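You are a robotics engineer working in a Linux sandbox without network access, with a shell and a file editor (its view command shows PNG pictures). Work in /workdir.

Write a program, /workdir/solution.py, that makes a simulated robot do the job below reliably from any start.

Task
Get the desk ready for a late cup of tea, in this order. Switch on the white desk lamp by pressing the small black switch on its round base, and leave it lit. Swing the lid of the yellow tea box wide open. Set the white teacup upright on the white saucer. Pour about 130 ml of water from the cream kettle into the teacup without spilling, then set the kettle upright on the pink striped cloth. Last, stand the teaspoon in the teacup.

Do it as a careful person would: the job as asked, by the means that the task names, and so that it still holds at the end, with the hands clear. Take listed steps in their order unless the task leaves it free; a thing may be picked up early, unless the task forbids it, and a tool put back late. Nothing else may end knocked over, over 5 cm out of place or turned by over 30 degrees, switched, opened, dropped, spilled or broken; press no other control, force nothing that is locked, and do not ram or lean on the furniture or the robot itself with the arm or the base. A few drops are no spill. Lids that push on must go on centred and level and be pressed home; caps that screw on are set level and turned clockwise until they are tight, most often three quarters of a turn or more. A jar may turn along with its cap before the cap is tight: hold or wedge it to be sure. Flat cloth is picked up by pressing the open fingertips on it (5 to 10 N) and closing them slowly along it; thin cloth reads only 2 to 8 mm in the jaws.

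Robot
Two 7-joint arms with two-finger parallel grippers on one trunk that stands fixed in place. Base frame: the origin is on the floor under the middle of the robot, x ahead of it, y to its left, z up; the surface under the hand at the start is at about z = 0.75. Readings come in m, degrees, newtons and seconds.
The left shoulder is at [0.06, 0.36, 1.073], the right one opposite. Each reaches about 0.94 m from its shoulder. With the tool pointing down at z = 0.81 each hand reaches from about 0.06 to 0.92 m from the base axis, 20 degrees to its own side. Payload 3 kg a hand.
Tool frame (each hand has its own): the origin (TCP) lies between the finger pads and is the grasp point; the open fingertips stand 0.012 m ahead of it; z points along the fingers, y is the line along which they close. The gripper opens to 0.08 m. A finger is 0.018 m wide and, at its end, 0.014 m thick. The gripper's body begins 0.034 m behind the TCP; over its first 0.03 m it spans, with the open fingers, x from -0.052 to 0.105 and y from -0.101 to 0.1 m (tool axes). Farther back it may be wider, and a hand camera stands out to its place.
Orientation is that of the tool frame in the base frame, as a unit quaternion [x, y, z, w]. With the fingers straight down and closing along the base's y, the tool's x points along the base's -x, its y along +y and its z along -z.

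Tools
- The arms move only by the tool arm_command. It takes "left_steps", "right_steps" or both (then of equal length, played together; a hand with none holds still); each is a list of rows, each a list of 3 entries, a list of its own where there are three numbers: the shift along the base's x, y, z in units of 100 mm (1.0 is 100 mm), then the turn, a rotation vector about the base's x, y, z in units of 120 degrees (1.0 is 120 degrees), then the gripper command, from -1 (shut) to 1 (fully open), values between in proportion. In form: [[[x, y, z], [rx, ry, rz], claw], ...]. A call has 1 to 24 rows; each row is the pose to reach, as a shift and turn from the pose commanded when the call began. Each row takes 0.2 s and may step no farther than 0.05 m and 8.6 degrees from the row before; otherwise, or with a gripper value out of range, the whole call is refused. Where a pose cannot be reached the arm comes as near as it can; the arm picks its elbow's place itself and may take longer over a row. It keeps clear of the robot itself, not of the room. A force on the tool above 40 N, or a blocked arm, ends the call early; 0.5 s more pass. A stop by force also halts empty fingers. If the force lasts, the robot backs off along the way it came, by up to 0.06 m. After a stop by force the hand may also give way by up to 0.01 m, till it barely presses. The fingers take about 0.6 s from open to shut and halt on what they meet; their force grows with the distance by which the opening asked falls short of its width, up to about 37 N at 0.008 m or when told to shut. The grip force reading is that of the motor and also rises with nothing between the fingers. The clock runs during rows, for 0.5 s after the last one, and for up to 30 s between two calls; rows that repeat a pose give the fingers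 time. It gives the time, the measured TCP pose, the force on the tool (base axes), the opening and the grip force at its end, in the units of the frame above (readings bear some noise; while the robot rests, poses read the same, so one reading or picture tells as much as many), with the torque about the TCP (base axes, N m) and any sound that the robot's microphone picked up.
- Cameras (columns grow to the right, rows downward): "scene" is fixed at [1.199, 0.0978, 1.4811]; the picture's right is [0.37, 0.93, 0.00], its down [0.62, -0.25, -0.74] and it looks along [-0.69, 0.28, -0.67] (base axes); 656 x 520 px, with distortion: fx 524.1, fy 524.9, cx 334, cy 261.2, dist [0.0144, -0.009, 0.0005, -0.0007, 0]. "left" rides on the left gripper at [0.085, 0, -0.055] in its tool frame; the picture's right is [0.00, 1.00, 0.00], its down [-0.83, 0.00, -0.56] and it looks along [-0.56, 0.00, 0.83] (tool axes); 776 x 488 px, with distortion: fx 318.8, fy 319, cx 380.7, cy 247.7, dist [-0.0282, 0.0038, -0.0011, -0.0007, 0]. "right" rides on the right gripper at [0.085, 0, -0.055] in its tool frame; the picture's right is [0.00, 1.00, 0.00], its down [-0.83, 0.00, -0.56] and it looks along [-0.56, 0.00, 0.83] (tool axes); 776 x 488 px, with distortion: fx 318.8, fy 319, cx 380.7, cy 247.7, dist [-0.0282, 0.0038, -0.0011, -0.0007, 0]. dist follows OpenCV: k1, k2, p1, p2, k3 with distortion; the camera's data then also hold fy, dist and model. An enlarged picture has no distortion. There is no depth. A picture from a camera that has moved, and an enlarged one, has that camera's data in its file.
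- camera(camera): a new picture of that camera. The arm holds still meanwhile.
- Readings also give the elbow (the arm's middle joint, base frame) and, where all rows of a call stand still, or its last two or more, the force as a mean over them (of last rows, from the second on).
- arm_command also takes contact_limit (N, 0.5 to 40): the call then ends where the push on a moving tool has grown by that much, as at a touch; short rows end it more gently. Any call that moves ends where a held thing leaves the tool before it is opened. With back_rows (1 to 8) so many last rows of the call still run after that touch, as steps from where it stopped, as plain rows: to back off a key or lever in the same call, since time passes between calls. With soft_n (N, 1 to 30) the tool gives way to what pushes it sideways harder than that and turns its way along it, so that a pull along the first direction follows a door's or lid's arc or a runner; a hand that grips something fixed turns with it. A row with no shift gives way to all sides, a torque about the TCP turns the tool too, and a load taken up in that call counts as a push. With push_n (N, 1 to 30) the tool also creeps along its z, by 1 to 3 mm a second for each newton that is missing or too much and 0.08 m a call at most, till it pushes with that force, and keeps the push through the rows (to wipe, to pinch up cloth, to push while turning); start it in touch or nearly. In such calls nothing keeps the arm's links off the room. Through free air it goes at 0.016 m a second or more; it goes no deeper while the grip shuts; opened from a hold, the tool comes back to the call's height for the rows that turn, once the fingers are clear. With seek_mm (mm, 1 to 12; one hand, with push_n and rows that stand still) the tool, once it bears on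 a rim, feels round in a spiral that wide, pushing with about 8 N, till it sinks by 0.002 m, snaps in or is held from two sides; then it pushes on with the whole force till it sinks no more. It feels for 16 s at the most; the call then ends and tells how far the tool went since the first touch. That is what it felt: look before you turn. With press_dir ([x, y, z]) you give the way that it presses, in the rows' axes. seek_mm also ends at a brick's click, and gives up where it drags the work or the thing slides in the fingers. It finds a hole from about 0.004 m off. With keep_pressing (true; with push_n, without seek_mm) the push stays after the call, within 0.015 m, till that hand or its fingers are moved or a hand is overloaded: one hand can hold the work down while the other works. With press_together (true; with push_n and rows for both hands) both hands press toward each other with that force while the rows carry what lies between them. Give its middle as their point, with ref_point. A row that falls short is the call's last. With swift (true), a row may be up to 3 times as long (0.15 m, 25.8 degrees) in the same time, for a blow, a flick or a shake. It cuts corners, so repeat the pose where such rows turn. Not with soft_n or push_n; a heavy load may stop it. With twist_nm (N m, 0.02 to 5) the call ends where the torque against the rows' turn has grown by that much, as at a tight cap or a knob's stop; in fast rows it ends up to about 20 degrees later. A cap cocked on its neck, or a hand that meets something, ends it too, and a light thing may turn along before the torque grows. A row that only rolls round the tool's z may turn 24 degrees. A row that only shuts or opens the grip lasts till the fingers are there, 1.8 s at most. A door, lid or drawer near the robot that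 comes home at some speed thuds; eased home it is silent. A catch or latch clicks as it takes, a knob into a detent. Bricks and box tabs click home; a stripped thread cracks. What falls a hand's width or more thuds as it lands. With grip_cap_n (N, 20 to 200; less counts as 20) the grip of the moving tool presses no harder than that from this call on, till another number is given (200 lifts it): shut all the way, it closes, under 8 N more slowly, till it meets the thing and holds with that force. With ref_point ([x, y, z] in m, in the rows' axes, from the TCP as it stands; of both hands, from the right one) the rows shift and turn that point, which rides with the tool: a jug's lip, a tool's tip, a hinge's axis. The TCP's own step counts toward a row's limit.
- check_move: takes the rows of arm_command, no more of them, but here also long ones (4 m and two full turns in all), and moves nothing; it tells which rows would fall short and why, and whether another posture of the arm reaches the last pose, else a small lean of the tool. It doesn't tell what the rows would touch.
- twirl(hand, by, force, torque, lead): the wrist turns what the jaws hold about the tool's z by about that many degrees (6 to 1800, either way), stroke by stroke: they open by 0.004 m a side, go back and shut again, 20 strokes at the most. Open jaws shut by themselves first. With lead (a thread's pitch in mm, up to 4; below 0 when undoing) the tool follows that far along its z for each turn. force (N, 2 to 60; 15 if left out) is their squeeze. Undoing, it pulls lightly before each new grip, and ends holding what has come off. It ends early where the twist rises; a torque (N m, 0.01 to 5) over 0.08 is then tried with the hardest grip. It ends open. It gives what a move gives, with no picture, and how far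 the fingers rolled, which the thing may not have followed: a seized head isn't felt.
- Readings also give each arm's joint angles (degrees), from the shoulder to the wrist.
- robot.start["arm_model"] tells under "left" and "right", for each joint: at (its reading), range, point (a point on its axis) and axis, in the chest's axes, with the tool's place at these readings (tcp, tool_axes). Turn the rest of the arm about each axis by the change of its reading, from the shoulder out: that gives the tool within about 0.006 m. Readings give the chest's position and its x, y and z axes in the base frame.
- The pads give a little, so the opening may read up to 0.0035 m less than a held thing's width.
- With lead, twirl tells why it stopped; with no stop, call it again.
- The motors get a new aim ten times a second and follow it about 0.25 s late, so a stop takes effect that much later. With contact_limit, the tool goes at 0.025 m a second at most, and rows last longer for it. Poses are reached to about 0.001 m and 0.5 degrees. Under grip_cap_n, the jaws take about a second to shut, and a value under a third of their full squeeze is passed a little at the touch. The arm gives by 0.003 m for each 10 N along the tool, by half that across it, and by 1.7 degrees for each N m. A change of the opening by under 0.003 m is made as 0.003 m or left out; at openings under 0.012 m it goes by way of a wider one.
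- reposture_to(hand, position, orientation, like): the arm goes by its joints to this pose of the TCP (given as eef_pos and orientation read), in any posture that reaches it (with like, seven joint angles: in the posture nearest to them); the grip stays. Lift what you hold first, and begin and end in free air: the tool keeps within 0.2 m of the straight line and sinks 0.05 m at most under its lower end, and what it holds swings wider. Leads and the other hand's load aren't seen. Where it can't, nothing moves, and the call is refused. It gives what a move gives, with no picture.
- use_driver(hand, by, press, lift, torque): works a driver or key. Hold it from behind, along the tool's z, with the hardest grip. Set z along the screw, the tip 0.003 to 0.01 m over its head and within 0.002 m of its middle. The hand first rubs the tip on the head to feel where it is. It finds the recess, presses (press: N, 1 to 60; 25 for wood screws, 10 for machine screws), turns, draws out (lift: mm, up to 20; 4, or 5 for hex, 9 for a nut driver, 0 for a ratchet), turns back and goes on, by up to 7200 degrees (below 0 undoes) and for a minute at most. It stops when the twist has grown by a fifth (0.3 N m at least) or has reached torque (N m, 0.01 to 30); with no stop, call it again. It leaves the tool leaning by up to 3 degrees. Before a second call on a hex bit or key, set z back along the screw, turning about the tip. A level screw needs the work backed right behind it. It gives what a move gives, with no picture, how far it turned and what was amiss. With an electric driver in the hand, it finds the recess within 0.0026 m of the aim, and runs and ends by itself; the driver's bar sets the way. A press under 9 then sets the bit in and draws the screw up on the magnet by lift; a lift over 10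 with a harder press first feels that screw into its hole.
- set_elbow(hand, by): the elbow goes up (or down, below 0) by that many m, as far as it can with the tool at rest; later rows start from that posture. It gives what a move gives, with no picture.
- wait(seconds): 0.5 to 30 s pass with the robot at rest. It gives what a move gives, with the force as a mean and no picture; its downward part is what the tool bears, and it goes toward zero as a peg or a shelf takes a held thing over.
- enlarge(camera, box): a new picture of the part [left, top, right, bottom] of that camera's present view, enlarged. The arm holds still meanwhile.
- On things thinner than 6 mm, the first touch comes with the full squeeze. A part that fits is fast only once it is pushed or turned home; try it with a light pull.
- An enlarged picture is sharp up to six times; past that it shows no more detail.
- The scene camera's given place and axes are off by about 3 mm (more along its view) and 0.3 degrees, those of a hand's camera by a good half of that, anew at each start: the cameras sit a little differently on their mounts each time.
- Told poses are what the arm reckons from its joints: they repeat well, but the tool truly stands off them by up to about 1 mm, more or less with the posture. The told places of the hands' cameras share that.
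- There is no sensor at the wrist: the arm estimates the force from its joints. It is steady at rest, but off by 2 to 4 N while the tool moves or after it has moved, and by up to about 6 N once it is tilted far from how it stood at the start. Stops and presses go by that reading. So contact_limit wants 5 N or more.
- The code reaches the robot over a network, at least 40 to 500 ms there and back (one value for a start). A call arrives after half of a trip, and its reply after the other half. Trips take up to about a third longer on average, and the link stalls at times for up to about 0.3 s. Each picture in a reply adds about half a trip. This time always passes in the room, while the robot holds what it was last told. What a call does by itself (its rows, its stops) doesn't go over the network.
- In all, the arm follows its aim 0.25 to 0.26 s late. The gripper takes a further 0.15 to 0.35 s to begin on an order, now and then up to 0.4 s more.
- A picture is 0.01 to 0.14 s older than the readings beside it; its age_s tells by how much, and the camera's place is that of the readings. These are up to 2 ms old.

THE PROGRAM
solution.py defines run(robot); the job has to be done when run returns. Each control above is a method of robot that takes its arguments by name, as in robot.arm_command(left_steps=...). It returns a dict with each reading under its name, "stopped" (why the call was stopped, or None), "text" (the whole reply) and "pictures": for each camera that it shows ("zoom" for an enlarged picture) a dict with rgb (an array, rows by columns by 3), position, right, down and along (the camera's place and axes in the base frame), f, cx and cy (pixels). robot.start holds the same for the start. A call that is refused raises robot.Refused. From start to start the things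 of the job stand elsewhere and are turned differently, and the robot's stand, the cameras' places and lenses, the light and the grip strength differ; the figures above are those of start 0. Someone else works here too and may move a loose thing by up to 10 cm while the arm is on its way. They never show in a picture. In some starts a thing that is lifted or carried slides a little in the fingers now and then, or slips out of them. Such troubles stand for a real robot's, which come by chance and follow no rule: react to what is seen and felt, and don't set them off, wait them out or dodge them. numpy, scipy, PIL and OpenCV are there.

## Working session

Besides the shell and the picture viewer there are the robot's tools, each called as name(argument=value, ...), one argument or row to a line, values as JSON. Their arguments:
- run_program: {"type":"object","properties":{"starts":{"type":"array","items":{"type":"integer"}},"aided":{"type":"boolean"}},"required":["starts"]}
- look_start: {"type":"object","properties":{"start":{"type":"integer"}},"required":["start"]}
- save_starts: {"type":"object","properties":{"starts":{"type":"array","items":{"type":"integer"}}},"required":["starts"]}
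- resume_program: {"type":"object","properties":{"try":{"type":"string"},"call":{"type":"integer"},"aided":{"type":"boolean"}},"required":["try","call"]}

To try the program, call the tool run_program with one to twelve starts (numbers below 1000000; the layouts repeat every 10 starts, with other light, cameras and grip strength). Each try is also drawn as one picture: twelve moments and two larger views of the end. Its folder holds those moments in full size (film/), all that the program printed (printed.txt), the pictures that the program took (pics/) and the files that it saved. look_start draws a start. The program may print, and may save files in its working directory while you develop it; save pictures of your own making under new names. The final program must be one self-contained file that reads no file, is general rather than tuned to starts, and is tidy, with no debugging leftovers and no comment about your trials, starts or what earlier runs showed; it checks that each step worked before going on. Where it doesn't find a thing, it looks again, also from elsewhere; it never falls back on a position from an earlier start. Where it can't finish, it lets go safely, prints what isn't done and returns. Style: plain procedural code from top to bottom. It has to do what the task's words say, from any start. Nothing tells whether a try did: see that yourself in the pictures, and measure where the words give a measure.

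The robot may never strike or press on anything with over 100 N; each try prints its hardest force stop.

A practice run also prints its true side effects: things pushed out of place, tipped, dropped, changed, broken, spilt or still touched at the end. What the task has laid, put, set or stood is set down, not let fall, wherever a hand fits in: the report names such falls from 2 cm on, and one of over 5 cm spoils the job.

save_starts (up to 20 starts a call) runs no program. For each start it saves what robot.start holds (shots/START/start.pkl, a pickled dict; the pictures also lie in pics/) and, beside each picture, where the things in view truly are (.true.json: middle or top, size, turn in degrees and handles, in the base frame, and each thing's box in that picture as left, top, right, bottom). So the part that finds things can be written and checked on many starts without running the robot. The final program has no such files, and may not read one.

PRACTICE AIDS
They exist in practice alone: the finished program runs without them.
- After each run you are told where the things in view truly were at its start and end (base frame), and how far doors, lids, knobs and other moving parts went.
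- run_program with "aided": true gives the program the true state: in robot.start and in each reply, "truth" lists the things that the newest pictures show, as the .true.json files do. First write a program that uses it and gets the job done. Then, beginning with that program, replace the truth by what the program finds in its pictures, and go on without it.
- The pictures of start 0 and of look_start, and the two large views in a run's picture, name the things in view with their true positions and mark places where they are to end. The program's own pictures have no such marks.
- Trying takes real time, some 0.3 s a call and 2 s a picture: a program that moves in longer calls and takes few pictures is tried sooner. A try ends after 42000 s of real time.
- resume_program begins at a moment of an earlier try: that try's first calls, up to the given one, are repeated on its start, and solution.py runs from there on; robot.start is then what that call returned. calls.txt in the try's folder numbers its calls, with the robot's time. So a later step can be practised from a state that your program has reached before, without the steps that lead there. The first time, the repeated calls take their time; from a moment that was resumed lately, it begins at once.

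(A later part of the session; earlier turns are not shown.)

```bash
cd /workdir && ls -la . dev dev/src runs && cat dev/exp.sh && cat dev/src/a_core.py dev/src/c_things.py dev/truth.py
```

```text
.:
total 72
drwxr-xr-x  9 agent agent  4096 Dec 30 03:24 .
drwxr-xr-x 22 root  root   4096 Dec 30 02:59 ..
drwxr-xr-x  2 agent agent  4096 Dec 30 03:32 __pycache__
drwxr-xr-x  3 agent agent  4096 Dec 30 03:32 dev
drwxr-xr-x  2 agent agent  4096 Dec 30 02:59 pics
drwxr-xr-x 14 agent agent  4096 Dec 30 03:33 runs
drwxr-xr-x 22 agent agent  4096 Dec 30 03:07 shots
-rw-r--r--  1 agent agent 28769 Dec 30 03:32 solution.py
drwxr-xr-x  3 agent agent  4096 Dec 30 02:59 start0
drwxr-xr-x  2 agent agent  4096 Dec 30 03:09 view

dev:
total 92
drwxr-xr-x 3 agent agent 4096 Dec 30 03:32 .
drwxr-xr-x 9 agent agent 4096 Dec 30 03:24 ..
-rw-r--r-- 1 agent agent 1066 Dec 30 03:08 e1.py
-rw-r--r-- 1 agent agent  964 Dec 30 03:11 e2.py
-rw-r--r-- 1 agent agent 1107 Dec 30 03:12 e3.py
-rw-r--r-- 1 agent agent 1203 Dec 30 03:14 e4.py
-rw-r--r-- 1 agent agent 1272 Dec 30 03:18 e5.py
-rw-r--r-- 1 agent agent 1160 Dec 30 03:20 e6.py
-rw-r--r-- 1 agent agent  908 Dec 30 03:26 e7.py
-rw-r--r-- 1 agent agent 1020 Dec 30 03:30 e8.py
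-rw-r--r-- 1 agent agent 1204 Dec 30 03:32 e9.py
-rwxr-xr-x 1 agent agent  210 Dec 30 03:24 exp.sh
-rw-r--r-- 1 agent agent 1535 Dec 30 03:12 grid.py
-rw-r--r-- 1 agent agent  631 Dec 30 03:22 kin0.py
-rw-r--r-- 1 agent agent 3018 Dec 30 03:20 lib0.py
-rw-r--r-- 1 agent agent  774 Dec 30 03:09 mont.py
-rw-r--r-- 1 agent agent  605 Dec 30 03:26 off.py
-rw-r--r-- 1 agent agent 1013 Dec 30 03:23 ovl.py
drwxr-xr-x 2 agent agent 4096 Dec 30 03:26 src
-rw-r--r-- 1 agent agent 1028 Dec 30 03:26 t1.py
-rw-r--r-- 1 agent agent  679 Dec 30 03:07 tab.py
-rw-r--r-- 1 agent agent 4308 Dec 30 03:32 truth.py

dev/src:
total 36
drwxr-xr-x 2 agent agent  4096 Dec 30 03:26 .
drwxr-xr-x 3 agent agent  4096 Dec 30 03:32 ..
-rw-r--r-- 1 agent agent  2390 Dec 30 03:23 a_core.py
-rw-r--r-- 1 agent agent 18821 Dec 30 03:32 b_arm.py
-rw-r--r-- 1 agent agent  2046 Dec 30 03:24 c_things.py

runs:
total 56
drwxr-xr-x 14 agent agent 4096 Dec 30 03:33 .
drwxr-xr-x  9 agent agent 4096 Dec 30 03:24 ..
drwxr-xr-x  4 agent agent 4096 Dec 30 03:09 002_start0
drwxr-xr-x  4 agent agent 4096 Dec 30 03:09 003_start0
drwxr-xr-x  4 agent agent 4096 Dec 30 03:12 004_start0
drwxr-xr-x  4 agent agent 4096 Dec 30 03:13 005_start2
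drwxr-xr-x  4 agent agent 4096 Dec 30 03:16 006_start2
drwxr-xr-x  4 agent agent 4096 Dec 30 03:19 007_start2
drwxr-xr-x  4 agent agent 4096 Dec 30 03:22 008_start2
drwxr-xr-x  4 agent agent 4096 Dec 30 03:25 009_start2
drwxr-xr-x  4 agent agent 4096 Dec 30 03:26 010_start2
drwxr-xr-x  4 agent agent 4096 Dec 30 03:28 011_start0
drwxr-xr-x  4 agent agent 4096 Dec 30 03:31 012_start2
drwxr-xr-x  4 agent agent 4096 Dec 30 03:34 013_start0
#!/bin/bash
# exp.sh experiment.py : solution.py = sources (without main) + dev helpers + experiment
cd /workdir; cat $(ls dev/src/[a-y]_*.py) dev/truth.py "$@" > solution.py; python3 -m py_compile solution.py
"""Get the desk ready for tea: lamp, tea box, cup, pour, kettle, spoon."""
import cv2
import numpy as np
from scipy.optimize import least_squares
from scipy.spatial.transform import Rotation

HANDS = ("left", "right")
UP = np.array([0.0, 0.0, 1.0])
DESK = 0.75

# What the program knows as it runs: the robot, its last readings, the things found.
state = {}


class Failed(Exception):
    """A step could not be done."""


# ---------------------------------------------------------------- geometry

def unit(v):
    v = np.asarray(v, float)
    return v / np.linalg.norm(v, axis=-1, keepdims=True)


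def heading(angle):
    return np.array([np.cos(angle), np.sin(angle), 0.0])


def bearing(v):
    return float(np.arctan2(v[1], v[0]))


def wrap(angle):
    return (angle + np.pi) % (2 * np.pi) - np.pi


def spin(axis, angle):
    return Rotation.from_rotvec(unit(axis) * angle).as_matrix()


def turn_between(first, second):
    return Rotation.from_matrix(second @ np.swapaxes(first, -1, -2)).as_rotvec()


def tool_axes(fingers, closing):
    """The tool's orientation with its z along fingers and its y nearest to closing."""
    z = unit(fingers)
    y = unit(closing - z * (closing @ z))
    return np.column_stack([np.cross(y, z), y, z])


def between(first, second, step=0.02, angle=np.radians(5)):
    """Poses on the straight way from the first pose to the second, the first left out."""
    shift, turn = second[0] - first[0], turn_between(first[1], second[1])
    count = max(1, int(np.ceil(max(np.linalg.norm(shift) / step, np.linalg.norm(turn) / angle))))
    parts = np.arange(1, count + 1) / count
    turns = Rotation.from_rotvec(parts[:, None] * turn).as_matrix()
    return [(first[0] + shift * part, rot @ first[1]) for part, rot in zip(parts, turns)]


def through(poses, step=0.02, angle=np.radians(5)):
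    return [pose for a, b in zip(poses, poses[1:]) for pose in between(a, b, step, angle)]


def ring(radius, height, count, centre=(0.0, 0.0)):
    angles = np.arange(count) * 2 * np.pi / count
    return np.column_stack([centre[0] + radius * np.cos(angles), centre[1] + radius * np.sin(angles),
                            np.full(count, height)])


def placed(points, place, yaw):
    """Points of a thing's own frame, for the thing standing at place and turned by yaw."""
    return np.asarray(points, float) @ spin(UP, yaw).T + [place[0], place[1], DESK]


# ---------------------------------------------------------------- the things' shapes

# Each in its own frame: z up from the desk, x towards the handle, the spoon's bowl, the box's
# opening edge or the lamp's shade. Cylinders are given by their two ends and their radius.
BULK = {
    "kettle": [((0, 0, 0), (0, 0, 0.06), 0.079), ((0, 0, 0.06), (0, 0, 0.12), 0.074),
               ((0, 0, 0.12), (0, 0, 0.165), 0.069), ((0, 0, 0.165), (0, 0, 0.206), 0.064),
               ((-0.06, 0, 0.17), (-0.06, 0, 0.199), 0.022), ((-0.015, 0, 0.2), (-0.015, 0, 0.229), 0.014),
               ((0.06, 0, 0.181), (0.125, 0, 0.181), 0.013), ((0.129, 0, 0.04), (0.124, 0, 0.18), 0.014),
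               ((0.07, 0, 0.04), (0.125, 0, 0.05), 0.014), ((0.053, -0.092, 0.01), (0.053, -0.092, 0.028), 0.02)],
    "cup": [((0, 0, 0), (0, 0, 0.069), 0.044), ((0.056, 0, 0.01), (0.056, 0, 0.062), 0.014)],
    "saucer": [((0, 0, 0), (0, 0, 0.021), 0.076)],
    "box": [((0, y, 0), (0, y, 0.051), 0.039) for y in (-0.022, 0.022)],
    "lid": [((-0.045, y, 0.05), (-0.045, y, 0.112), 0.022) for y in (-0.03, 0, 0.03)],
    "lamp base": [((0, 0, 0), (0, 0, 0.025), 0.087)],
    "lamp": [((0, 0, 0), (0, 0, 0.06), 0.022), ((0, 0, 0.04), (-0.047, 0, 0.28), 0.026),
             ((-0.055, 0, 0.26), (0.18, 0, 0.41), 0.026), ((0.175, 0, 0.455), (0.2, 0, 0.38), 0.04),
             ((0.203, 0, 0.385), (0.226, 0, 0.32), 0.078)],
}
TRUNK = [(np.array([-0.05, 0, 0.6]), np.array([-0.05, 0, 1.9]), 0.06)]


def obstacles():
    """The cylinders, in the base frame, of all that stands about and is not in a hand."""
    things = dict(state["things"])
    things["lamp base"] = things.get("lamp")
    things["lid"] = things.get("box") if state.get("lid open") else None
    cylinders = {"trunk": TRUNK}
    for name, shape in BULK.items():
        if things.get(name) is not None and name != state.get("carried"):
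            place, yaw = things[name]
            cylinders[name] = [(*placed([foot, top], place, yaw), radius) for foot, top, radius in shape]
    return cylinders


# ---- dev only
import time
TR={}
_note=note
def note(reply):
    for t in reply.get('truth',[]) or []: TR[t['name']]=t
    return _note(reply)
def true_things(T=None):
    T=T or TR; out={}
    def f(n,name,off):
        if n in T:
            a=np.radians(T[n]['yaw']); out[name]=((np.array(T[n]['centre'])-off*heading(a))[:2],a)
    f('kettle','kettle',0.031); f('teacup','cup',0.013); f('saucer','saucer',0); f('teaspoon','spoon',0)
    if 'dish cloth' in T: out['cloth']=(np.array(T['dish cloth']['centre'][:2]),0.0)
    l=T.get('tea box lid')
    if l:
        fr=-unit(np.cross(l['axis'],UP)); a=bearing(fr); out['box']=((np.array(l['pivot'])+0.030*fr)[:2],a)
        if 'tea box' in T: out['box']=(np.array(T['tea box']['centre'][:2]),a)
    if 'desk lamp switch' in T and l:
        if 'lampyaw' not in state: state['lampyaw']=np.round(a/(np.pi/4))*(np.pi/4)-np.radians(55)
        ya=state['lampyaw']; sw=np.array(T['desk lamp switch']['centre']); out['switch']=(sw[:2],0.0)
        out['lamp']=((sw-0.055*heading(ya+np.radians(58)))[:2],ya)
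    return out
def begin(robot):
    state.update(robot=robot,random=np.random.default_rng(0),things={}); note(robot.start)
    learn_arms(robot.start if 'arm_model' in robot.start else ARMS); state['things'].update(true_things())
    for h in HANDS: state[h]['opening']=float(reading(h,'width'))
def snap(cam='scene'):
    return note(state['robot'].camera(camera=cam))['pictures'][cam]
def weigh(h,tag=''):
    r=note(state['robot'].wait(seconds=1.0)); print(tag,'F',r[h+'_mean force'],'T',r[h+'_torque'],'w',r[h+'_width'],'gf',r[h+'_grasp_force'],'t',r['clock'])
def view_pose(eye,target,xdir):
    al=unit(np.asarray(target)-eye); dn=np.asarray(xdir,float); dn=unit(dn-al*(dn@al)); rt=np.cross(dn,al)
    Cw=np.column_stack([rt,dn,al]); a=unit([-0.5625,0,0.8268]); Ct=np.column_stack([[0,1,0],np.cross(a,[0,1,0]),a])
    R=Cw@Ct.T
    return np.asarray(eye)-R@np.array([0.085,0,-0.055]),R
def goto(h,ways,**kw):
    plans=open_plans([dict(pose=w[0],i=i) for i,w in enumerate(ways)],hands=(h,),seeds=60)
    if len(ways[0])>1: plans=extend(plans,'leg',lambda p:[dict(way=ways[p['i']][1:])],**kw)
    if not plans: raise Failed('no way')
    p=plans[0]; print('goto',h,'ease %.2f'%p['ease'],p['i'],np.degrees(p['first']).round())
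    travel(h,p['first']); return p['i']
def pz(cam,pic,P,rad):
    d=np.asarray(P,float)-pic['position']; z=d@pic['along']; c=np.array([pic['cx']+pic['f']*(d@pic['right'])/z,pic['cy']+pic['f']*(d@pic['down'])/z]); s=pic['f']*rad/z
    H,W=pic['rgb'].shape[:2]
    box=[int(max(0,c[0]-s)),int(max(0,c[1]-s)),int(min(W,c[0]+s)),int(min(H,c[1]+s))]
    return note(state['robot'].enlarge(camera=cam,box=box))['pictures']['zoom']
ARMS={'arm_model': {'left': {'at': [32.52, -4.5, 4.87, 114.24, 0.42, 70.22, 37.25], 'range': [[-164.0, 164.0], [-99.0, 99.0], [-164.0, 164.0], [6.0, 174.0], [-164.0, 164.0], [-33.0, 179.0], [-209.0, 119.0]], 'point': [[0.06, 0.36, 0.0], [0.06, 0.36, 0.0], [0.0391, 0.3733, 0.315], [0.1044, 0.3234, 0.3215], [0.414, 0.0873, 0.2693], [0.414, 0.0873, 0.2693], [0.4841, 0.034, 0.1623]], 'axis': [[0.0, 0.0, -1.0], [0.5376, 0.8432, 0.0], [0.0661, -0.0421, -0.9969], [0.607, 0.7947, 0.0067], [-0.7493, 0.5695, 0.338], [0.605, 0.7962, -0.0003], [-0.0002, 0.0005, 1.0]], 'slides': [False, False, False, False, False, False, False], 'tcp': [0.4841, 0.034, 0.0623], 'tool_axes': [[-1.0, -0.0003, -0.0002], [-0.0003, 1.0, -0.0005], [0.0002, -0.0005, -1.0]]}, 'right': {'at': [1.83, -35.05, 1.13, 150.73, 0.98, 64.26, 2.54], 'range': [[-164.0, 164.0], [-99.0, 99.0], [-164.0, 164.0], [6.0, 174.0], [-164.0, 164.0], [-33.0, 179.0], [-209.0, 119.0]], 'point': [[0.06, -0.36, 0.0], [0.06, -0.36, 0.0], [-0.1214, -0.3658, 0.2587], [-0.0539, -0.362, 0.3061], [0.3275, -0.3447, 0.214], [0.3275, -0.3447, 0.214], [0.4155, -0.3407, 0.1071]], 'axis': [[0.0, 0.0, 1.0], [-0.0319, 0.9995, 0.0], [-0.574, -0.0183, 0.8187], [-0.048, 0.9988, -0.0113], [0.9004, 0.0384, -0.4334], [-0.0406, 0.9992, 0.0041], [0.0008, 0.0042, -1.0]], 'slides': [False, False, False, False, False, False, False], 'tcp': [0.4156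, -0.3403, 0.0071], 'tool_axes': [[-1.0, 0.0037, -0.0008], [0.0037, 1.0, 0.0042], [0.0008, 0.0042, -1.0]]}}, 'chest position': [0.0, -0.0001, 1.073], 'chest axes': [[1.0, 0.0, 0.0], [0.0, 1.0, 0.0], [0.0, 0.0, 1.0]]}
```

```bash
cd /workdir && cat dev/src/b_arm.py
```

```text
# ---------------------------------------------------------------- the arms' kinematics and bulk

# Balls that wrap an arm with all joints at zero: link, place from the shoulder, radius.
ARM_BALLS = np.array([
    [0, -0.03, 0, -0.28, 0.115], [0, 0, 0, -0.2, 0.07], [1, 0, 0, -0.12, 0.065], [1, 0, -0.07, 0, 0.065],
    [1, 0, -0.03, -0.03, 0.065], [2, 0, 0.07, 0, 0.065], [2, 0, 0.03, 0.05, 0.062], [2, 0, 0, 0.12, 0.062],
    [2, 0, 0, 0.18, 0.062], [3, 0, 0, 0.24, 0.062], [3, 0.04, 0.03, 0.28, 0.06], [3, 0.0825, 0.055, 0.316, 0.062],
    [4, 0.0825, -0.055, 0.316, 0.062], [4, 0.04, -0.03, 0.35, 0.06], [4, 0, 0, 0.4, 0.062],
    [5, 0, 0, 0.46, 0.06], [5, 0, 0.03, 0.51, 0.055], [5, 0, 0.07, 0.56, 0.04], [5, 0, 0.09, 0.61, 0.036],
    [5, 0, 0.09, 0.655, 0.04], [5, 0, 0.075, 0.7, 0.058], [5, 0, 0.03, 0.7, 0.055],
    [6, 0, -0.005, 0.7, 0.055], [6, -0.045, 0, 0.69, 0.05], [6, -0.088, 0, 0.66, 0.053],
    [6, -0.088, 0, 0.71, 0.052], [7, -0.088, 0, 0.765, 0.052]])
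# Balls that wrap a hand, in the tool frame.
HAND_BALLS = np.array(
    [[0, y, -0.072, 0.034] for y in np.linspace(-0.075, 0.075, 6)]
    + [[0, y, -0.047, 0.017] for y in np.linspace(-0.087, 0.087, 8)]
    + [[0, y, -0.128, 0.037] for y in (-0.062, 0.062)]
    + [[-0.038, y, z, 0.019] for y in (-0.009, 0.009) for z in (-0.052, -0.075)]
    + [[0.092, 0, -0.064, 0.025], [0.055, 0, -0.08, 0.016]])
JOINT_MARGIN = np.radians(7)


def learn_arms(start):
    """Put each arm's model into the base frame with all its joints at zero."""
    chest, axes = np.array(start["chest position"]), np.array(start["chest axes"]).T
    for hand in HANDS:
        model = start["arm_model"][hand]
        rot, shift, points, lines = axes, chest, [], []
        for point, axis, at in zip(np.array(model["point"]), unit(model["axis"]), model["at"]):
            points.append(rot @ point + shift)
            lines.append(rot @ axis)
            back = spin(axis, -np.radians(at))
            rot, shift = rot @ back, shift + rot @ (point - back @ point)
        left, _, right = np.linalg.svd(rot @ np.array(model["tool_axes"]).T)
        cross = np.array([np.cross(np.eye(3), line) for line in lines])
        state[hand] = {"points": np.array(points), "axes": np.array(lines), "cross": cross,
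                       "tcp": rot @ model["tcp"] + shift, "tool": left @ right,
                       "limits": np.radians(model["range"]).T, "opening": 0.08, "load": np.zeros((0, 4))}


def link_frames(hand, joints):
    """For postures (n, 7): how each link is turned (n, 8, 3, 3) and shifted (n, 8, 3)."""
    arm = state[hand]
    sin, cos = np.sin(joints)[..., None, None], np.cos(joints)[..., None, None]
    own = np.eye(3) + sin * arm["cross"] + (1 - cos) * (arm["cross"] @ arm["cross"])
    offset = arm["points"] - (own @ arm["points"][..., None])[..., 0]
    rots, shifts = np.empty((len(joints), 8, 3, 3)), np.zeros((len(joints), 8, 3))
    rots[:, 0] = np.eye(3)
    for i in range(7):
        rots[:, i + 1] = rots[:, i] @ own[:, i]
        shifts[:, i + 1] = shifts[:, i] + (rots[:, i] @ offset[:, i, :, None])[..., 0]
    return rots, shifts


def tool_pose(hand, joints):
    rots, shifts = link_frames(hand, joints[None])
    return rots[0, 7] @ state[hand]["tcp"] + shifts[0, 7], rots[0, 7] @ state[hand]["tool"]


def step_towards(hand, joints, places, axes, most=0.35):
    """One least-norm step of each posture towards its pose; also gives how far off it was."""
    arm = state[hand]
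    rots, shifts = link_frames(hand, joints)
    tcp, tool = rots[:, 7] @ arm["tcp"] + shifts[:, 7], rots[:, 7] @ arm["tool"]
    lines = (rots[:, :7] @ arm["axes"][..., None])[..., 0]
    points = (rots[:, :7] @ arm["points"][..., None])[..., 0] + shifts[:, :7]
    effect = np.concatenate([np.cross(lines, tcp[:, None] - points), 0.3 * lines], axis=2)
    error = np.concatenate([places - tcp, 0.3 * turn_between(tool, axes)], axis=1)
    normal = np.swapaxes(effect, 1, 2) @ effect + 1e-4 * np.eye(6)
    step = (effect @ np.linalg.solve(normal, error[..., None]))[..., 0]
    step /= np.maximum(1, np.abs(step).max(axis=1, keepdims=True) / most)
    return joints + step, np.linalg.norm(error, axis=1)


def limit_room(hand, joints):
    low, high = state[hand]["limits"]
    return np.minimum(joints - low, high - joints).min(axis=-1)


def postures(hand, poses, seeds=40):
    """Postures that reach these poses, and for each the number of its pose."""
    low, high = state[hand]["limits"]
    which = np.repeat(np.arange(len(poses)), seeds)
    places, axes = (np.array([pose[i] for pose in poses])[which] for i in (0, 1))
    joints = state["random"].uniform(0.8 * low + 0.2 * high, 0.2 * low + 0.8 * high, (len(which), 7))
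    joints[::seeds] = posture(hand)
    for _ in range(36):
        joints, error = step_towards(hand, joints, places, axes)
        joints = np.clip(joints, low + JOINT_MARGIN, high - JOINT_MARGIN)
    good = error < 5e-4
    return joints[good], which[good]


def follow(hand, joints, ways):
    """The postures (n, m, 7) that the arm takes along n ways of poses, and which ways it can go."""
    places, axes = (np.array([[pose[i] for pose in way] for way in ways]) for i in (0, 1))
    track, able = [joints], np.ones(len(joints), bool)
    for k in range(places.shape[1] - 1):
        shift, turn = places[:, k + 1] - places[:, k], turn_between(axes[:, k], axes[:, k + 1])
        count = int(max(np.linalg.norm(shift, axis=1).max() / 0.025, np.linalg.norm(turn, axis=1).max() / 0.12)) + 1
        for part in np.arange(1, count + 1) / count:
            alive = np.flatnonzero(able)
            if len(alive) == 0:
                break
            aim = (places[alive, k] + part * shift[alive],
                   Rotation.from_rotvec(part * turn[alive]).as_matrix() @ axes[alive, k])
            reached = joints[alive]
            for _ in range(3):
                reached, error = step_towards(hand, reached, *aim)
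            able[alive] = ((error < 1e-3) & (np.abs(reached - joints[alive]).max(axis=1) < 0.4)
                           & (limit_room(hand, reached) > 0.5 * JOINT_MARGIN))
            joints = joints.copy()
            joints[alive] = reached
            track.append(joints)
    return np.stack(track, axis=1), able


def tool_balls(opening):
    fingers = [[0, side * (opening / 2 + out), z, r] for side in (-1, 1)
               for out, z, r in ((0.007, 0.002, 0.011), (0.017, -0.02, 0.013))]
    return np.vstack([HAND_BALLS, fingers])


def arm_balls(hand, joints, opening=None, load=None):
    """Centres (n, m, 3) and radii of the balls round the arm, its hand and what that holds."""
    arm = state[hand]
    own = tool_balls(arm["opening"] if opening is None else opening)
    load = arm["load"] if load is None else load
    own = np.concatenate([np.broadcast_to(part, (len(joints), *part.shape[-2:])) for part in (own, load)], axis=1)
    rots, shifts = link_frames(hand, joints)
    link = ARM_BALLS[:, 0].astype(int)
    centres = (rots[:, link] @ (ARM_BALLS[:, 1:4] + arm["points"][0])[..., None])[..., 0] + shifts[:, link]
    on_tool = (own[..., :3] @ arm["tool"].T + arm["tcp"]) @ np.swapaxes(rots[:, 7], 1, 2) + shifts[:, 7, None]
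    return np.concatenate([centres, on_tool], axis=1), np.r_[ARM_BALLS[:, 4], own[0, :, 3]]


def cylinder_gap(points, foot, top, radius):
    length = np.linalg.norm(top - foot)
    offset = points - foot
    along = offset @ ((top - foot) / length)
    aside = np.sqrt(np.maximum(np.einsum("...i,...i", offset, offset) - along ** 2, 0)) - radius
    beyond = np.maximum(-along, along - length)
    return np.hypot(np.maximum(aside, 0), np.maximum(beyond, 0)) + np.minimum(np.maximum(aside, beyond), 0)


def ball_gap(first, first_radii, second, second_radii):
    squares = ((first ** 2).sum(-1)[..., None] + (second ** 2).sum(-1)[..., None, :]
               - 2 * first @ np.swapaxes(second, -1, -2))
    return (np.sqrt(np.maximum(squares, 0)) - first_radii[:, None] - second_radii).min(axis=(-1, -2))


def room(hand, joints, touching=(), gone=(), floor=0.04, opening=None, load=None, alone=False):
    """The least gap, for each posture, between the arm and the things, the desk and the robot.

    The hand and its load may touch the things named in touching; those in gone are not there.
    Fingers and load keep floor over the desk, or may touch it with None. With alone, the other
    arm is left out.
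    """
    shape = joints.shape[:-1]
    joints = joints.reshape(-1, 7)
    if len(joints) > 600:
        own_loads = load is not None and load.ndim == 3
        return np.concatenate([
            room(hand, joints[i:i + 600], touching, gone, floor, opening, load[i:i + 600] if own_loads else load, alone)
            for i in range(0, len(joints), 600)]).reshape(shape)
    centres, radii = arm_balls(hand, joints, opening, load)
    wrist, fingers = len(ARM_BALLS), len(ARM_BALLS) + len(HAND_BALLS)
    height = centres[..., 2] - radii - DESK
    gap = np.minimum(height[:, 9:wrist].min(axis=1) - 0.03, height[:, wrist:fingers].min(axis=1) + 0.005)
    if floor is not None:
        gap = np.minimum(gap, height[:, wrist:].min(axis=1) - floor + 0.015)
    least, most = centres.min(axis=0) - radii[:, None] - 0.05, centres.max(axis=0) + radii[:, None] + 0.05
    for name, cylinders in obstacles().items():
        for foot, top, radius in () if name in gone else cylinders:
            near = ((most > np.minimum(foot, top) - radius) & (least < np.maximum(foot, top) + radius)).all(axis=1)
            near[:9] = False
            near[wrist:] &= name not in touching
            if near.any():
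                gap = np.minimum(gap, (cylinder_gap(centres[:, near], foot, top, radius) - radii[near]).min(axis=1))
    gap = np.minimum(gap, ball_gap(centres[:, 20:], radii[20:], centres[:, :9], radii[:9]) - 0.015)
    gap = np.minimum(gap, ball_gap(centres[:, wrist:], radii[wrist:], centres[:, 9:18], radii[9:18]) + 0.01)
    theirs, their_radii = arm_balls(other_hand(hand), posture(other_hand(hand))[None])
    part = slice(0, 6 if alone else None)
    gap = np.minimum(gap, ball_gap(centres[:, 9:], radii[9:], theirs[:, part], their_radii[part]) - 0.02)
    return gap.reshape(shape)


def other_hand(hand):
    return HANDS[1 - HANDS.index(hand)]


def joint_line(first, second):
    count = max(2, int(np.ceil(np.abs(second - first).max() / np.radians(2.5))) + 1)
    return np.linspace(first, second, count)


def find_route(hand, goal, margin=0.03):
    """Postures from the present one to the goal, with clear straight joint moves between them."""
    begin = posture(hand)
    ends = np.array([begin, goal])
    end_room = np.minimum(room(hand, ends) - 0.002, margin)

    def clear(first, second):
        line = joint_line(first, second)
        away = np.abs(line[:, None] - ends).max(axis=2)
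        needed = np.minimum(margin, (end_room + 0.06 * away).min(axis=1))
        return bool((room(hand, line) >= needed).all())

    route = [begin, goal] if clear(begin, goal) else None
    low, high = state[hand]["limits"]
    trees = [[(begin, None)], [(goal, None)]]
    for attempt in range(3000):
        if route:
            break
        near, far = trees[attempt % 2], trees[1 - attempt % 2]
        aim = state["random"].uniform(low + JOINT_MARGIN, high - JOINT_MARGIN)
        if attempt % 4 < 2:
            aim = 0.6 * (begin + state["random"].uniform() * (goal - begin)) + 0.4 * aim
        parent = min(near, key=lambda node: np.abs(node[0] - aim).sum())
        aim = parent[0] + (aim - parent[0]) * min(1, state["random"].uniform(0.2, 1) / np.abs(aim - parent[0]).max())
        if not clear(parent[0], aim):
            continue
        near.append((aim, parent))
        partner = min(far, key=lambda node: np.abs(node[0] - aim).sum())
        if clear(aim, partner[0]):
            route = branch(near[-1])[::-1] + branch(partner)
            route = route[::-1] if attempt % 2 else route
    if not route:
        return None
    for _ in range(4):
        route = route[:1] + [q for a, b in zip(route, route[1:]) for q in ((a + b) / 2, b)]
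        short, i = route[:1], 0
        while i < len(route) - 1:
            i = next((j for j in range(len(route) - 1, i + 1, -1) if clear(route[i], route[j])), i + 1)
            short.append(route[i])
        route = short[::-1]
    return route


def branch(node):
    chain = []
    while node:
        chain.append(node[0])
        node = node[1]
    return chain


# ---------------------------------------------------------------- planning

# A plan is a dict: the hand, its first and its latest posture, its latest pose, its legs by
# name, the ease of its tightest spot (1 is ample, 0 is touching) and its cost.

def worth(plan):
    return plan["ease"] - plan["cost"]


def ease_of(hand, track, gap):
    """How far a run of postures keeps from things, from joint limits and from a stretched arm."""
    limits = limit_room(hand, track).min(axis=-1) / np.radians(22)
    stretch = (track[..., 3].min(axis=-1) - np.radians(30)) / np.radians(25)
    return np.minimum(np.minimum(limits, stretch), np.minimum(gap / 0.025, 1))


def best_plans(plans, count):
    """The best of the plans, leaving out those that are all but the same as a better one."""
    kept = {}
    for plan in sorted(plans, key=worth, reverse=True):
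        key = (plan["hand"], *np.round(np.r_[plan["first"], plan["joints"]] / 0.35))
        kept.setdefault(key, plan)
    return list(kept.values())[:count]


def open_plans(choices, hands=HANDS, count=150, seeds=16, **checks):
    """Plans that begin at one of the choices: dicts with a pose, a cost and what else is to be kept."""
    plans = []
    for hand in hands:
        joints, which = postures(hand, [choice["pose"] for choice in choices], seeds)
        if len(joints) == 0:
            continue
        ease = ease_of(hand, joints[:, None], room(hand, joints, **checks))
        far = 0.015 * np.abs(joints - posture(hand)).sum(axis=1) + 0.15 * np.maximum(0, np.abs(joints[:, 1]) - 1)
        plans += [dict(choices[i], hand=hand, first=q, joints=q, ease=e, cost=choices[i].get("cost", 0) + c)
                  for q, i, e, c in zip(joints, which, ease, far) if e > 0]
    return best_plans(plans, count)


def plan_from_here(hand, **kept):
    return [dict(kept, hand=hand, first=posture(hand), joints=posture(hand), pose=pose_of(hand), ease=1.0, cost=0.0)]


def extend(plans, leg, options, count=60, **checks):
    """Add a leg to the plans. options(plan) lists dicts with a way of poses, a cost and what is to be kept."""
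    longer = []
    for hand in HANDS:
        pairs = [(plan, option) for plan in plans if plan["hand"] == hand for option in options(plan)]
        if not pairs:
            continue
        track, able = follow(hand, np.array([plan["joints"] for plan, _ in pairs]),
                             [[plan["pose"], *option["way"]] for plan, option in pairs])
        if not able.any():
            continue
        pairs, track = [pair for pair, good in zip(pairs, able) if good], track[able]
        settings = dict(checks)
        if callable(settings.get("load")):
            settings["load"] = np.repeat([checks["load"](plan) for plan, _ in pairs], track.shape[1] - 1, axis=0)
        ease = ease_of(hand, track[:, 1:], room(hand, track[:, 1:], **settings).min(axis=1))
        effort = 0.01 * np.abs(np.diff(track, axis=1)).sum(axis=(1, 2))
        longer += [{**plan, **option, leg: option["way"], "pose": option["way"][-1], "joints": run[-1],
                    "ease": min(plan["ease"], e), "cost": plan["cost"] + option.get("cost", 0) + c}
                   for (plan, option), run, e, c in zip(pairs, track, ease, effort) if e > 0]
    return best_plans(longer, count)


# ---------------------------------------------------------------- moving

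def note(reply):
    if "left_eef_pos" in reply:
        state["readings"] = reply
    return reply


def reading(hand, name):
    return np.array(state["readings"][hand + "_" + name], float)


def posture(hand):
    return np.radians(reading(hand, "joint angles"))


def pose_of(hand):
    return reading(hand, "eef_pos"), Rotation.from_quat(reading(hand, "orientation")).as_matrix()


def play(hand, poses, **options):
    """Take the tool through these poses, one row each. Gives the reason if it was stopped."""
    claw = float(np.clip(state[hand]["opening"] / 0.04 - 1, -1, 1))
    for first in range(0, len(poses), 24):
        place, axes = pose_of(hand)
        rows = [[(10 * (p - place)).tolist(), (np.degrees(turn_between(axes, r)) / 120).tolist(), claw]
                for p, r in poses[first:first + 24]]
        stopped = note(state["robot"].arm_command(**{hand + "_steps": rows}, **options))["stopped"]
        if stopped:
            return stopped
    return None


def glide(hand, *poses, step=0.02, angle=np.radians(5), rest=1, **options):
    """Go straight from pose to pose. Gives the reason if it was stopped."""
    way = through([pose_of(hand), *poses], step, angle)
    return play(hand, way + way[-1:] * rest, **options)


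def move(hand, *poses, **options):
    """Like glide, for a way that has to be free."""
    stopped = glide(hand, *poses, **options)
    place, axes = pose_of(hand)
    if stopped or np.linalg.norm(place - poses[-1][0]) > 0.012 or np.linalg.norm(turn_between(axes, poses[-1][1])) > 0.09:
        raise Failed(f"the {hand} hand did not get where it should ({stopped or 'out of reach'})")


def set_jaws(hand, opening, rows=4, **options):
    state[hand]["opening"] = opening
    play(hand, [pose_of(hand)] * rows, **options)
    return float(reading(hand, "width"))


def swing(hand, goal, depth=0):
    """One straight joint move, halved where the robot finds it too wide."""
    place, axes = tool_pose(hand, goal)
    try:
        reply = note(state["robot"].reposture_to(hand=hand, position=place.tolist(), like=np.degrees(goal).tolist(),
                                                 orientation=Rotation.from_matrix(axes).as_quat().tolist()))
    except state["robot"].Refused as refusal:
        if depth == 3:
            raise Failed(f"the {hand} arm could not change its posture ({refusal})")
        swing(hand, (posture(hand) + goal) / 2, depth + 1)
        swing(hand, goal, depth + 1)
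        return
    if reply["stopped"]:
        raise Failed(f"the {hand} arm was stopped on its way ({reply['stopped']})")


def travel(hand, goal):
    """Take the arm through free air to a posture."""
    route = find_route(hand, goal) or find_route(hand, goal, 0.012)
    if not route:
        raise Failed(f"no free way for the {hand} arm")
    for first, second in zip(route, route[1:]):
        pieces = int(np.ceil(np.abs(second - first).max() / np.radians(70)))
        for joints in np.linspace(first, second, pieces + 1)[1:]:
            swing(hand, joints)
```

```bash
cd /workdir && cat dev/e7.py dev/e8.py dev/e9.py dev/off.py dev/grid.py dev/tab.py dev/mont.py
```

```text
def kt(tag=''):
    snap('scene'); t=TR['kettle']; print('      kettle',t['centre'],t['yaw'],'tilt',t['tilt'],t['foot_top_z'],t['handles'])
def run(robot):
    begin(robot); h='left'
    c,yaw=state['things']['kettle']; c=np.r_[c,DESK]; u=heading(yaw); v=np.cross(UP,u)
    goto('right',[[(np.array([0.35,-0.5,1.1]),pose_of('right')[1])]])
    zt=spin(UP,np.radians(5))@v; R=tool_axes(zt,-UP); p=c+u*0.090+UP*0.181-zt*0.002; print(R)
    set_jaws(h,0.05)
    tilt=lambda a:spin(-v,np.radians(a))@R
    goto(h,[[(p-zt*0.06,R),(p,R),(p+UP*0.08,R),(p+UP*0.08,tilt(45)),(p+UP*0.08,tilt(-15))]],touching=('kettle',))
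    move(h,(p,R),step=0.01); weigh(h,'at'); kt()
    set_jaws(h,0); weigh(h,'shut')
    for dz in (0.01,0.025,0.05,0.08):
        print(glide(h,(p+UP*dz,R),step=0.005)); weigh(h,dz); kt()
    for a in (15,30,40,15,0,-15):
        print(glide(h,(p+UP*0.08,tilt(a)),angle=0.035)); weigh(h,a); kt()
def bt(tag=''):
    snap('right'); t=TR['tea box lid']; b=TR['tea box']; print(tag,'lid',t['now'],'box',b['centre'],b['yaw'],b['tilt'],'F',reading('left','force'))
def run(robot):
    begin(robot); h='left'
    c,yaw=state['things']['box']; c=np.r_[c,DESK]; f=heading(yaw); v=np.cross(UP,f)
    goto('right',[[view_pose(c+v*0.26+f*0.02+UP*0.10,c+f*0.02+UP*0.06,UP)]])
    al=np.radians(30); zt=-UP*np.cos(al)-f*np.sin(al); R=tool_axes(zt,v); print(R)
    fw=R[:,0]*np.sign(R[:,0]@-f)
    corner=zt*0.011+fw*0.008
    P=lambda x,z:(c+f*x+UP*z-corner,R)
    set_jaws(h,0.0)
    goto(h,[[P(0.05,0.12),P(0.04,0.04),P(0,0.08),P(-0.05,0.09)]],touching=('box',),low=True)
    move(h,P(0.042,0.039),step=0.01); bt('at')
    for x,z in ((0.031,0.039),(0.029,0.039),(0.029,0.046),(0.029,0.052),(0.024,0.058),(0.015,0.068),(0.0,0.083),(-0.015,0.088),(-0.03,0.088),(-0.042,0.085),(-0.02,0.095),(0.03,0.12)):
        glide(h,P(x,z),step=0.003); bt((x,z)); pz('right',robot.camera(camera='right')['pictures']['right'],c+UP*0.07,0.05)
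def ct(tag=''):
    snap('scene'); t=TR['teacup']; print(tag,'cup',t['centre'],t['yaw'],t['tilt'],t['foot_top_z'],{k:v for k,v in t.items() if k not in('centre','yaw','tilt','foot_top_z','name','size','handles')})
def run(robot):
    begin(robot); h='left'
    goto('right',[[(np.array([0.35,-0.5,1.1]),pose_of('right')[1])]])
    c,yaw=state['things']['cup']; c=np.r_[c,DESK]; s=np.r_[state['things']['saucer'][0],DESK]
    ways=[]
    for a in np.radians(np.arange(60,301,30))+yaw:
      for sg in (1,-1):
        r=heading(a); R=tool_axes(-UP-0.06*r,r*sg); o=r*0.0405+UP*0.053
        ways.append([(c+o+UP*0.07,R),(c+o,R),(c+o+UP*0.04,R),(s+o+UP*0.04,R),(s+o+UP*0.004,R),(s+o+UP*0.08,R)])
    set_jaws(h,0.03)
    w=ways[goto(h,ways,touching=('cup','saucer'),floor=None)]
    move(h,w[1],step=0.01); ct('at'); print(set_jaws(h,0)); weigh(h); ct('shut')
    move(h,w[2],step=0.01); weigh(h); ct('up'); snap(h)
    move(h,w[3],step=0.015); ct('over'); snap(h)
    move(h,(w[4][0]+UP*0.012,w[4][1]),step=0.01)
    print(glide(h,(w[4][0]-UP*0.006,w[4][1]),step=0.002,contact_limit=6)); print(pose_of(h)[0]-w[1][0]); weigh(h); ct('down')
    set_jaws(h,0.03); move(h,w[5]); ct('done'); print(TR['saucer'])
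import sys,pickle,json,glob
for f in sorted(glob.glob('/workdir/dev/src/[a-y]_*.py')): exec(compile(open(f).read(),f,'exec'))
exec(open('/workdir/dev/truth.py').read())
np.set_printoptions(precision=3,suppress=True,linewidth=200)
class Refused(Exception): pass
class Fake:
    Refused=Refused
    def __init__(s,i):
        s.start=pickle.load(open(f'/workdir/shots/{i}/start.pkl','rb')); s.start['truth']=[t for c in ('scene','left','right') for t in json.load(open(f'/workdir/shots/{i}/pics/000_{c}.true.json'))['things']]
def load_start(i):
    state.clear(); TR.clear(); r=Fake(i); begin(r); return r
import cv2,json,numpy as np
def load(f):
    p=json.load(open(f[:-4]+'.json')); p={k:(np.array(v) if isinstance(v,list) else v) for k,v in p.items()}
    p['rgb']=cv2.imread(f)[:,:,::-1].copy(); return p
def project(pic,P):
    d=np.asarray(P,float)-pic['position']
    x=d@pic['right']/(d@pic['along']); y=d@pic['down']/(d@pic['along'])
    if pic.get('dist') is not None:
        k1,k2,p1,p2,k3=pic['dist']; r2=x*x+y*y; s=1+k1*r2+k2*r2*r2+k3*r2**3
        x,y=x*s+2*p1*x*y+p2*(r2+2*x*x), y*s+p1*(r2+2*y*y)+2*p2*x*y
    return np.stack([pic['cx']+pic['f']*x,pic['cy']+pic.get('fy',pic['f'])*y],-1)
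def rect(pic,o,u,v,ur,vr,res,step):
    us=np.arange(ur[0],ur[1],res); vs=np.arange(vr[1],vr[0],-res)
    P=np.asarray(o)+us[None,:,None]*np.asarray(u,float)+vs[:,None,None]*np.asarray(v,float)
    q=project(pic,P).astype(np.float32)
    im=cv2.remap(pic['rgb'][:,:,::-1].copy(),q[...,0],q[...,1],cv2.INTER_LINEAR)
    ov=im.copy()
    for a in np.arange(np.ceil(ur[0]/step)*step,ur[1],step):
        x=int(round((a-ur[0])/res)); cv2.line(ov,(x,0),(x,len(vs)),(0,0,255),1); cv2.putText(im,'%d'%round(a*1000),(x+2,len(vs)-4),0,0.35,(0,255,255),1); cv2.putText(ov,'%d'%round(a*1000),(x+2,len(vs)-4),0,0.35,(0,255,255),1)
    for a in np.arange(np.ceil(vr[0]/step)*step,vr[1],step):
        y=int(round((vr[1]-a)/res)); cv2.line(ov,(0,y),(len(us),y),(0,0,255),1); cv2.putText(im,'%d'%round(a*1000),(2,y-2),0,0.35,(0,255,255),1); cv2.putText(ov,'%d'%round(a*1000),(2,y-2),0,0.35,(0,255,255),1)
    return cv2.addWeighted(im,0.65,ov,0.35,0)
import json,pickle,numpy as np,sys
for i in map(int,sys.argv[1:]):
    T={}
    for c in ('scene','left','right'):
        for t in json.load(open(f'shots/{i}/pics/000_{c}.true.json'))['things']: T.setdefault(t['name'],t)
    s=pickle.load(open(f'shots/{i}/start.pkl','rb'))
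    print('==',i,'L',s['left_eef_pos'],s['left_orientation'],'R',s['right_eef_pos'],s['right_orientation'],'cam',s['pictures']['scene']['position'],s['pictures']['scene']['f'],s['pictures']['left']['f'],s['pictures']['left']['rgb'].shape, s['chest position'])
    for n in sorted(T):
        t=T[n]
        print('  ',n,{k:v for k,v in t.items() if k in('centre','size','yaw','handles','axis','pivot')})
import cv2,sys,numpy as np
# mont.py out cols cellw files...
out,cols,cw=sys.argv[1],int(sys.argv[2]),int(sys.argv[3])
ims=[]
for f in sys.argv[4:]:
    im=cv2.imread(f); s=cw/im.shape[1]
    im=cv2.resize(im,None,fx=s,fy=s,interpolation=cv2.INTER_AREA if s<1 else cv2.INTER_CUBIC)[:,:cw]
    if im.shape[1]<cw: im=np.pad(im,((0,0),(0,cw-im.shape[1]),(0,0)))
    lab='/'.join(f.split('/')[-3::2])[:-4]
    cv2.putText(im,lab,(3,12),0,0.4,(0,0,0),3); cv2.putText(im,lab,(3,12),0,0.4,(0,255,255),1)
    ims.append(im)
rows=[]
for i in range(0,len(ims),cols):
    r=ims[i:i+cols]; h=max(a.shape[0] for a in r)
    r=[np.pad(a,((0,h-a.shape[0]),(0,0),(0,0))) for a in r]+[np.zeros((h,cw,3),np.uint8)]*(cols-len(r))
    rows.append(np.hstack(r))
cv2.imwrite(out,np.vstack(rows))
```

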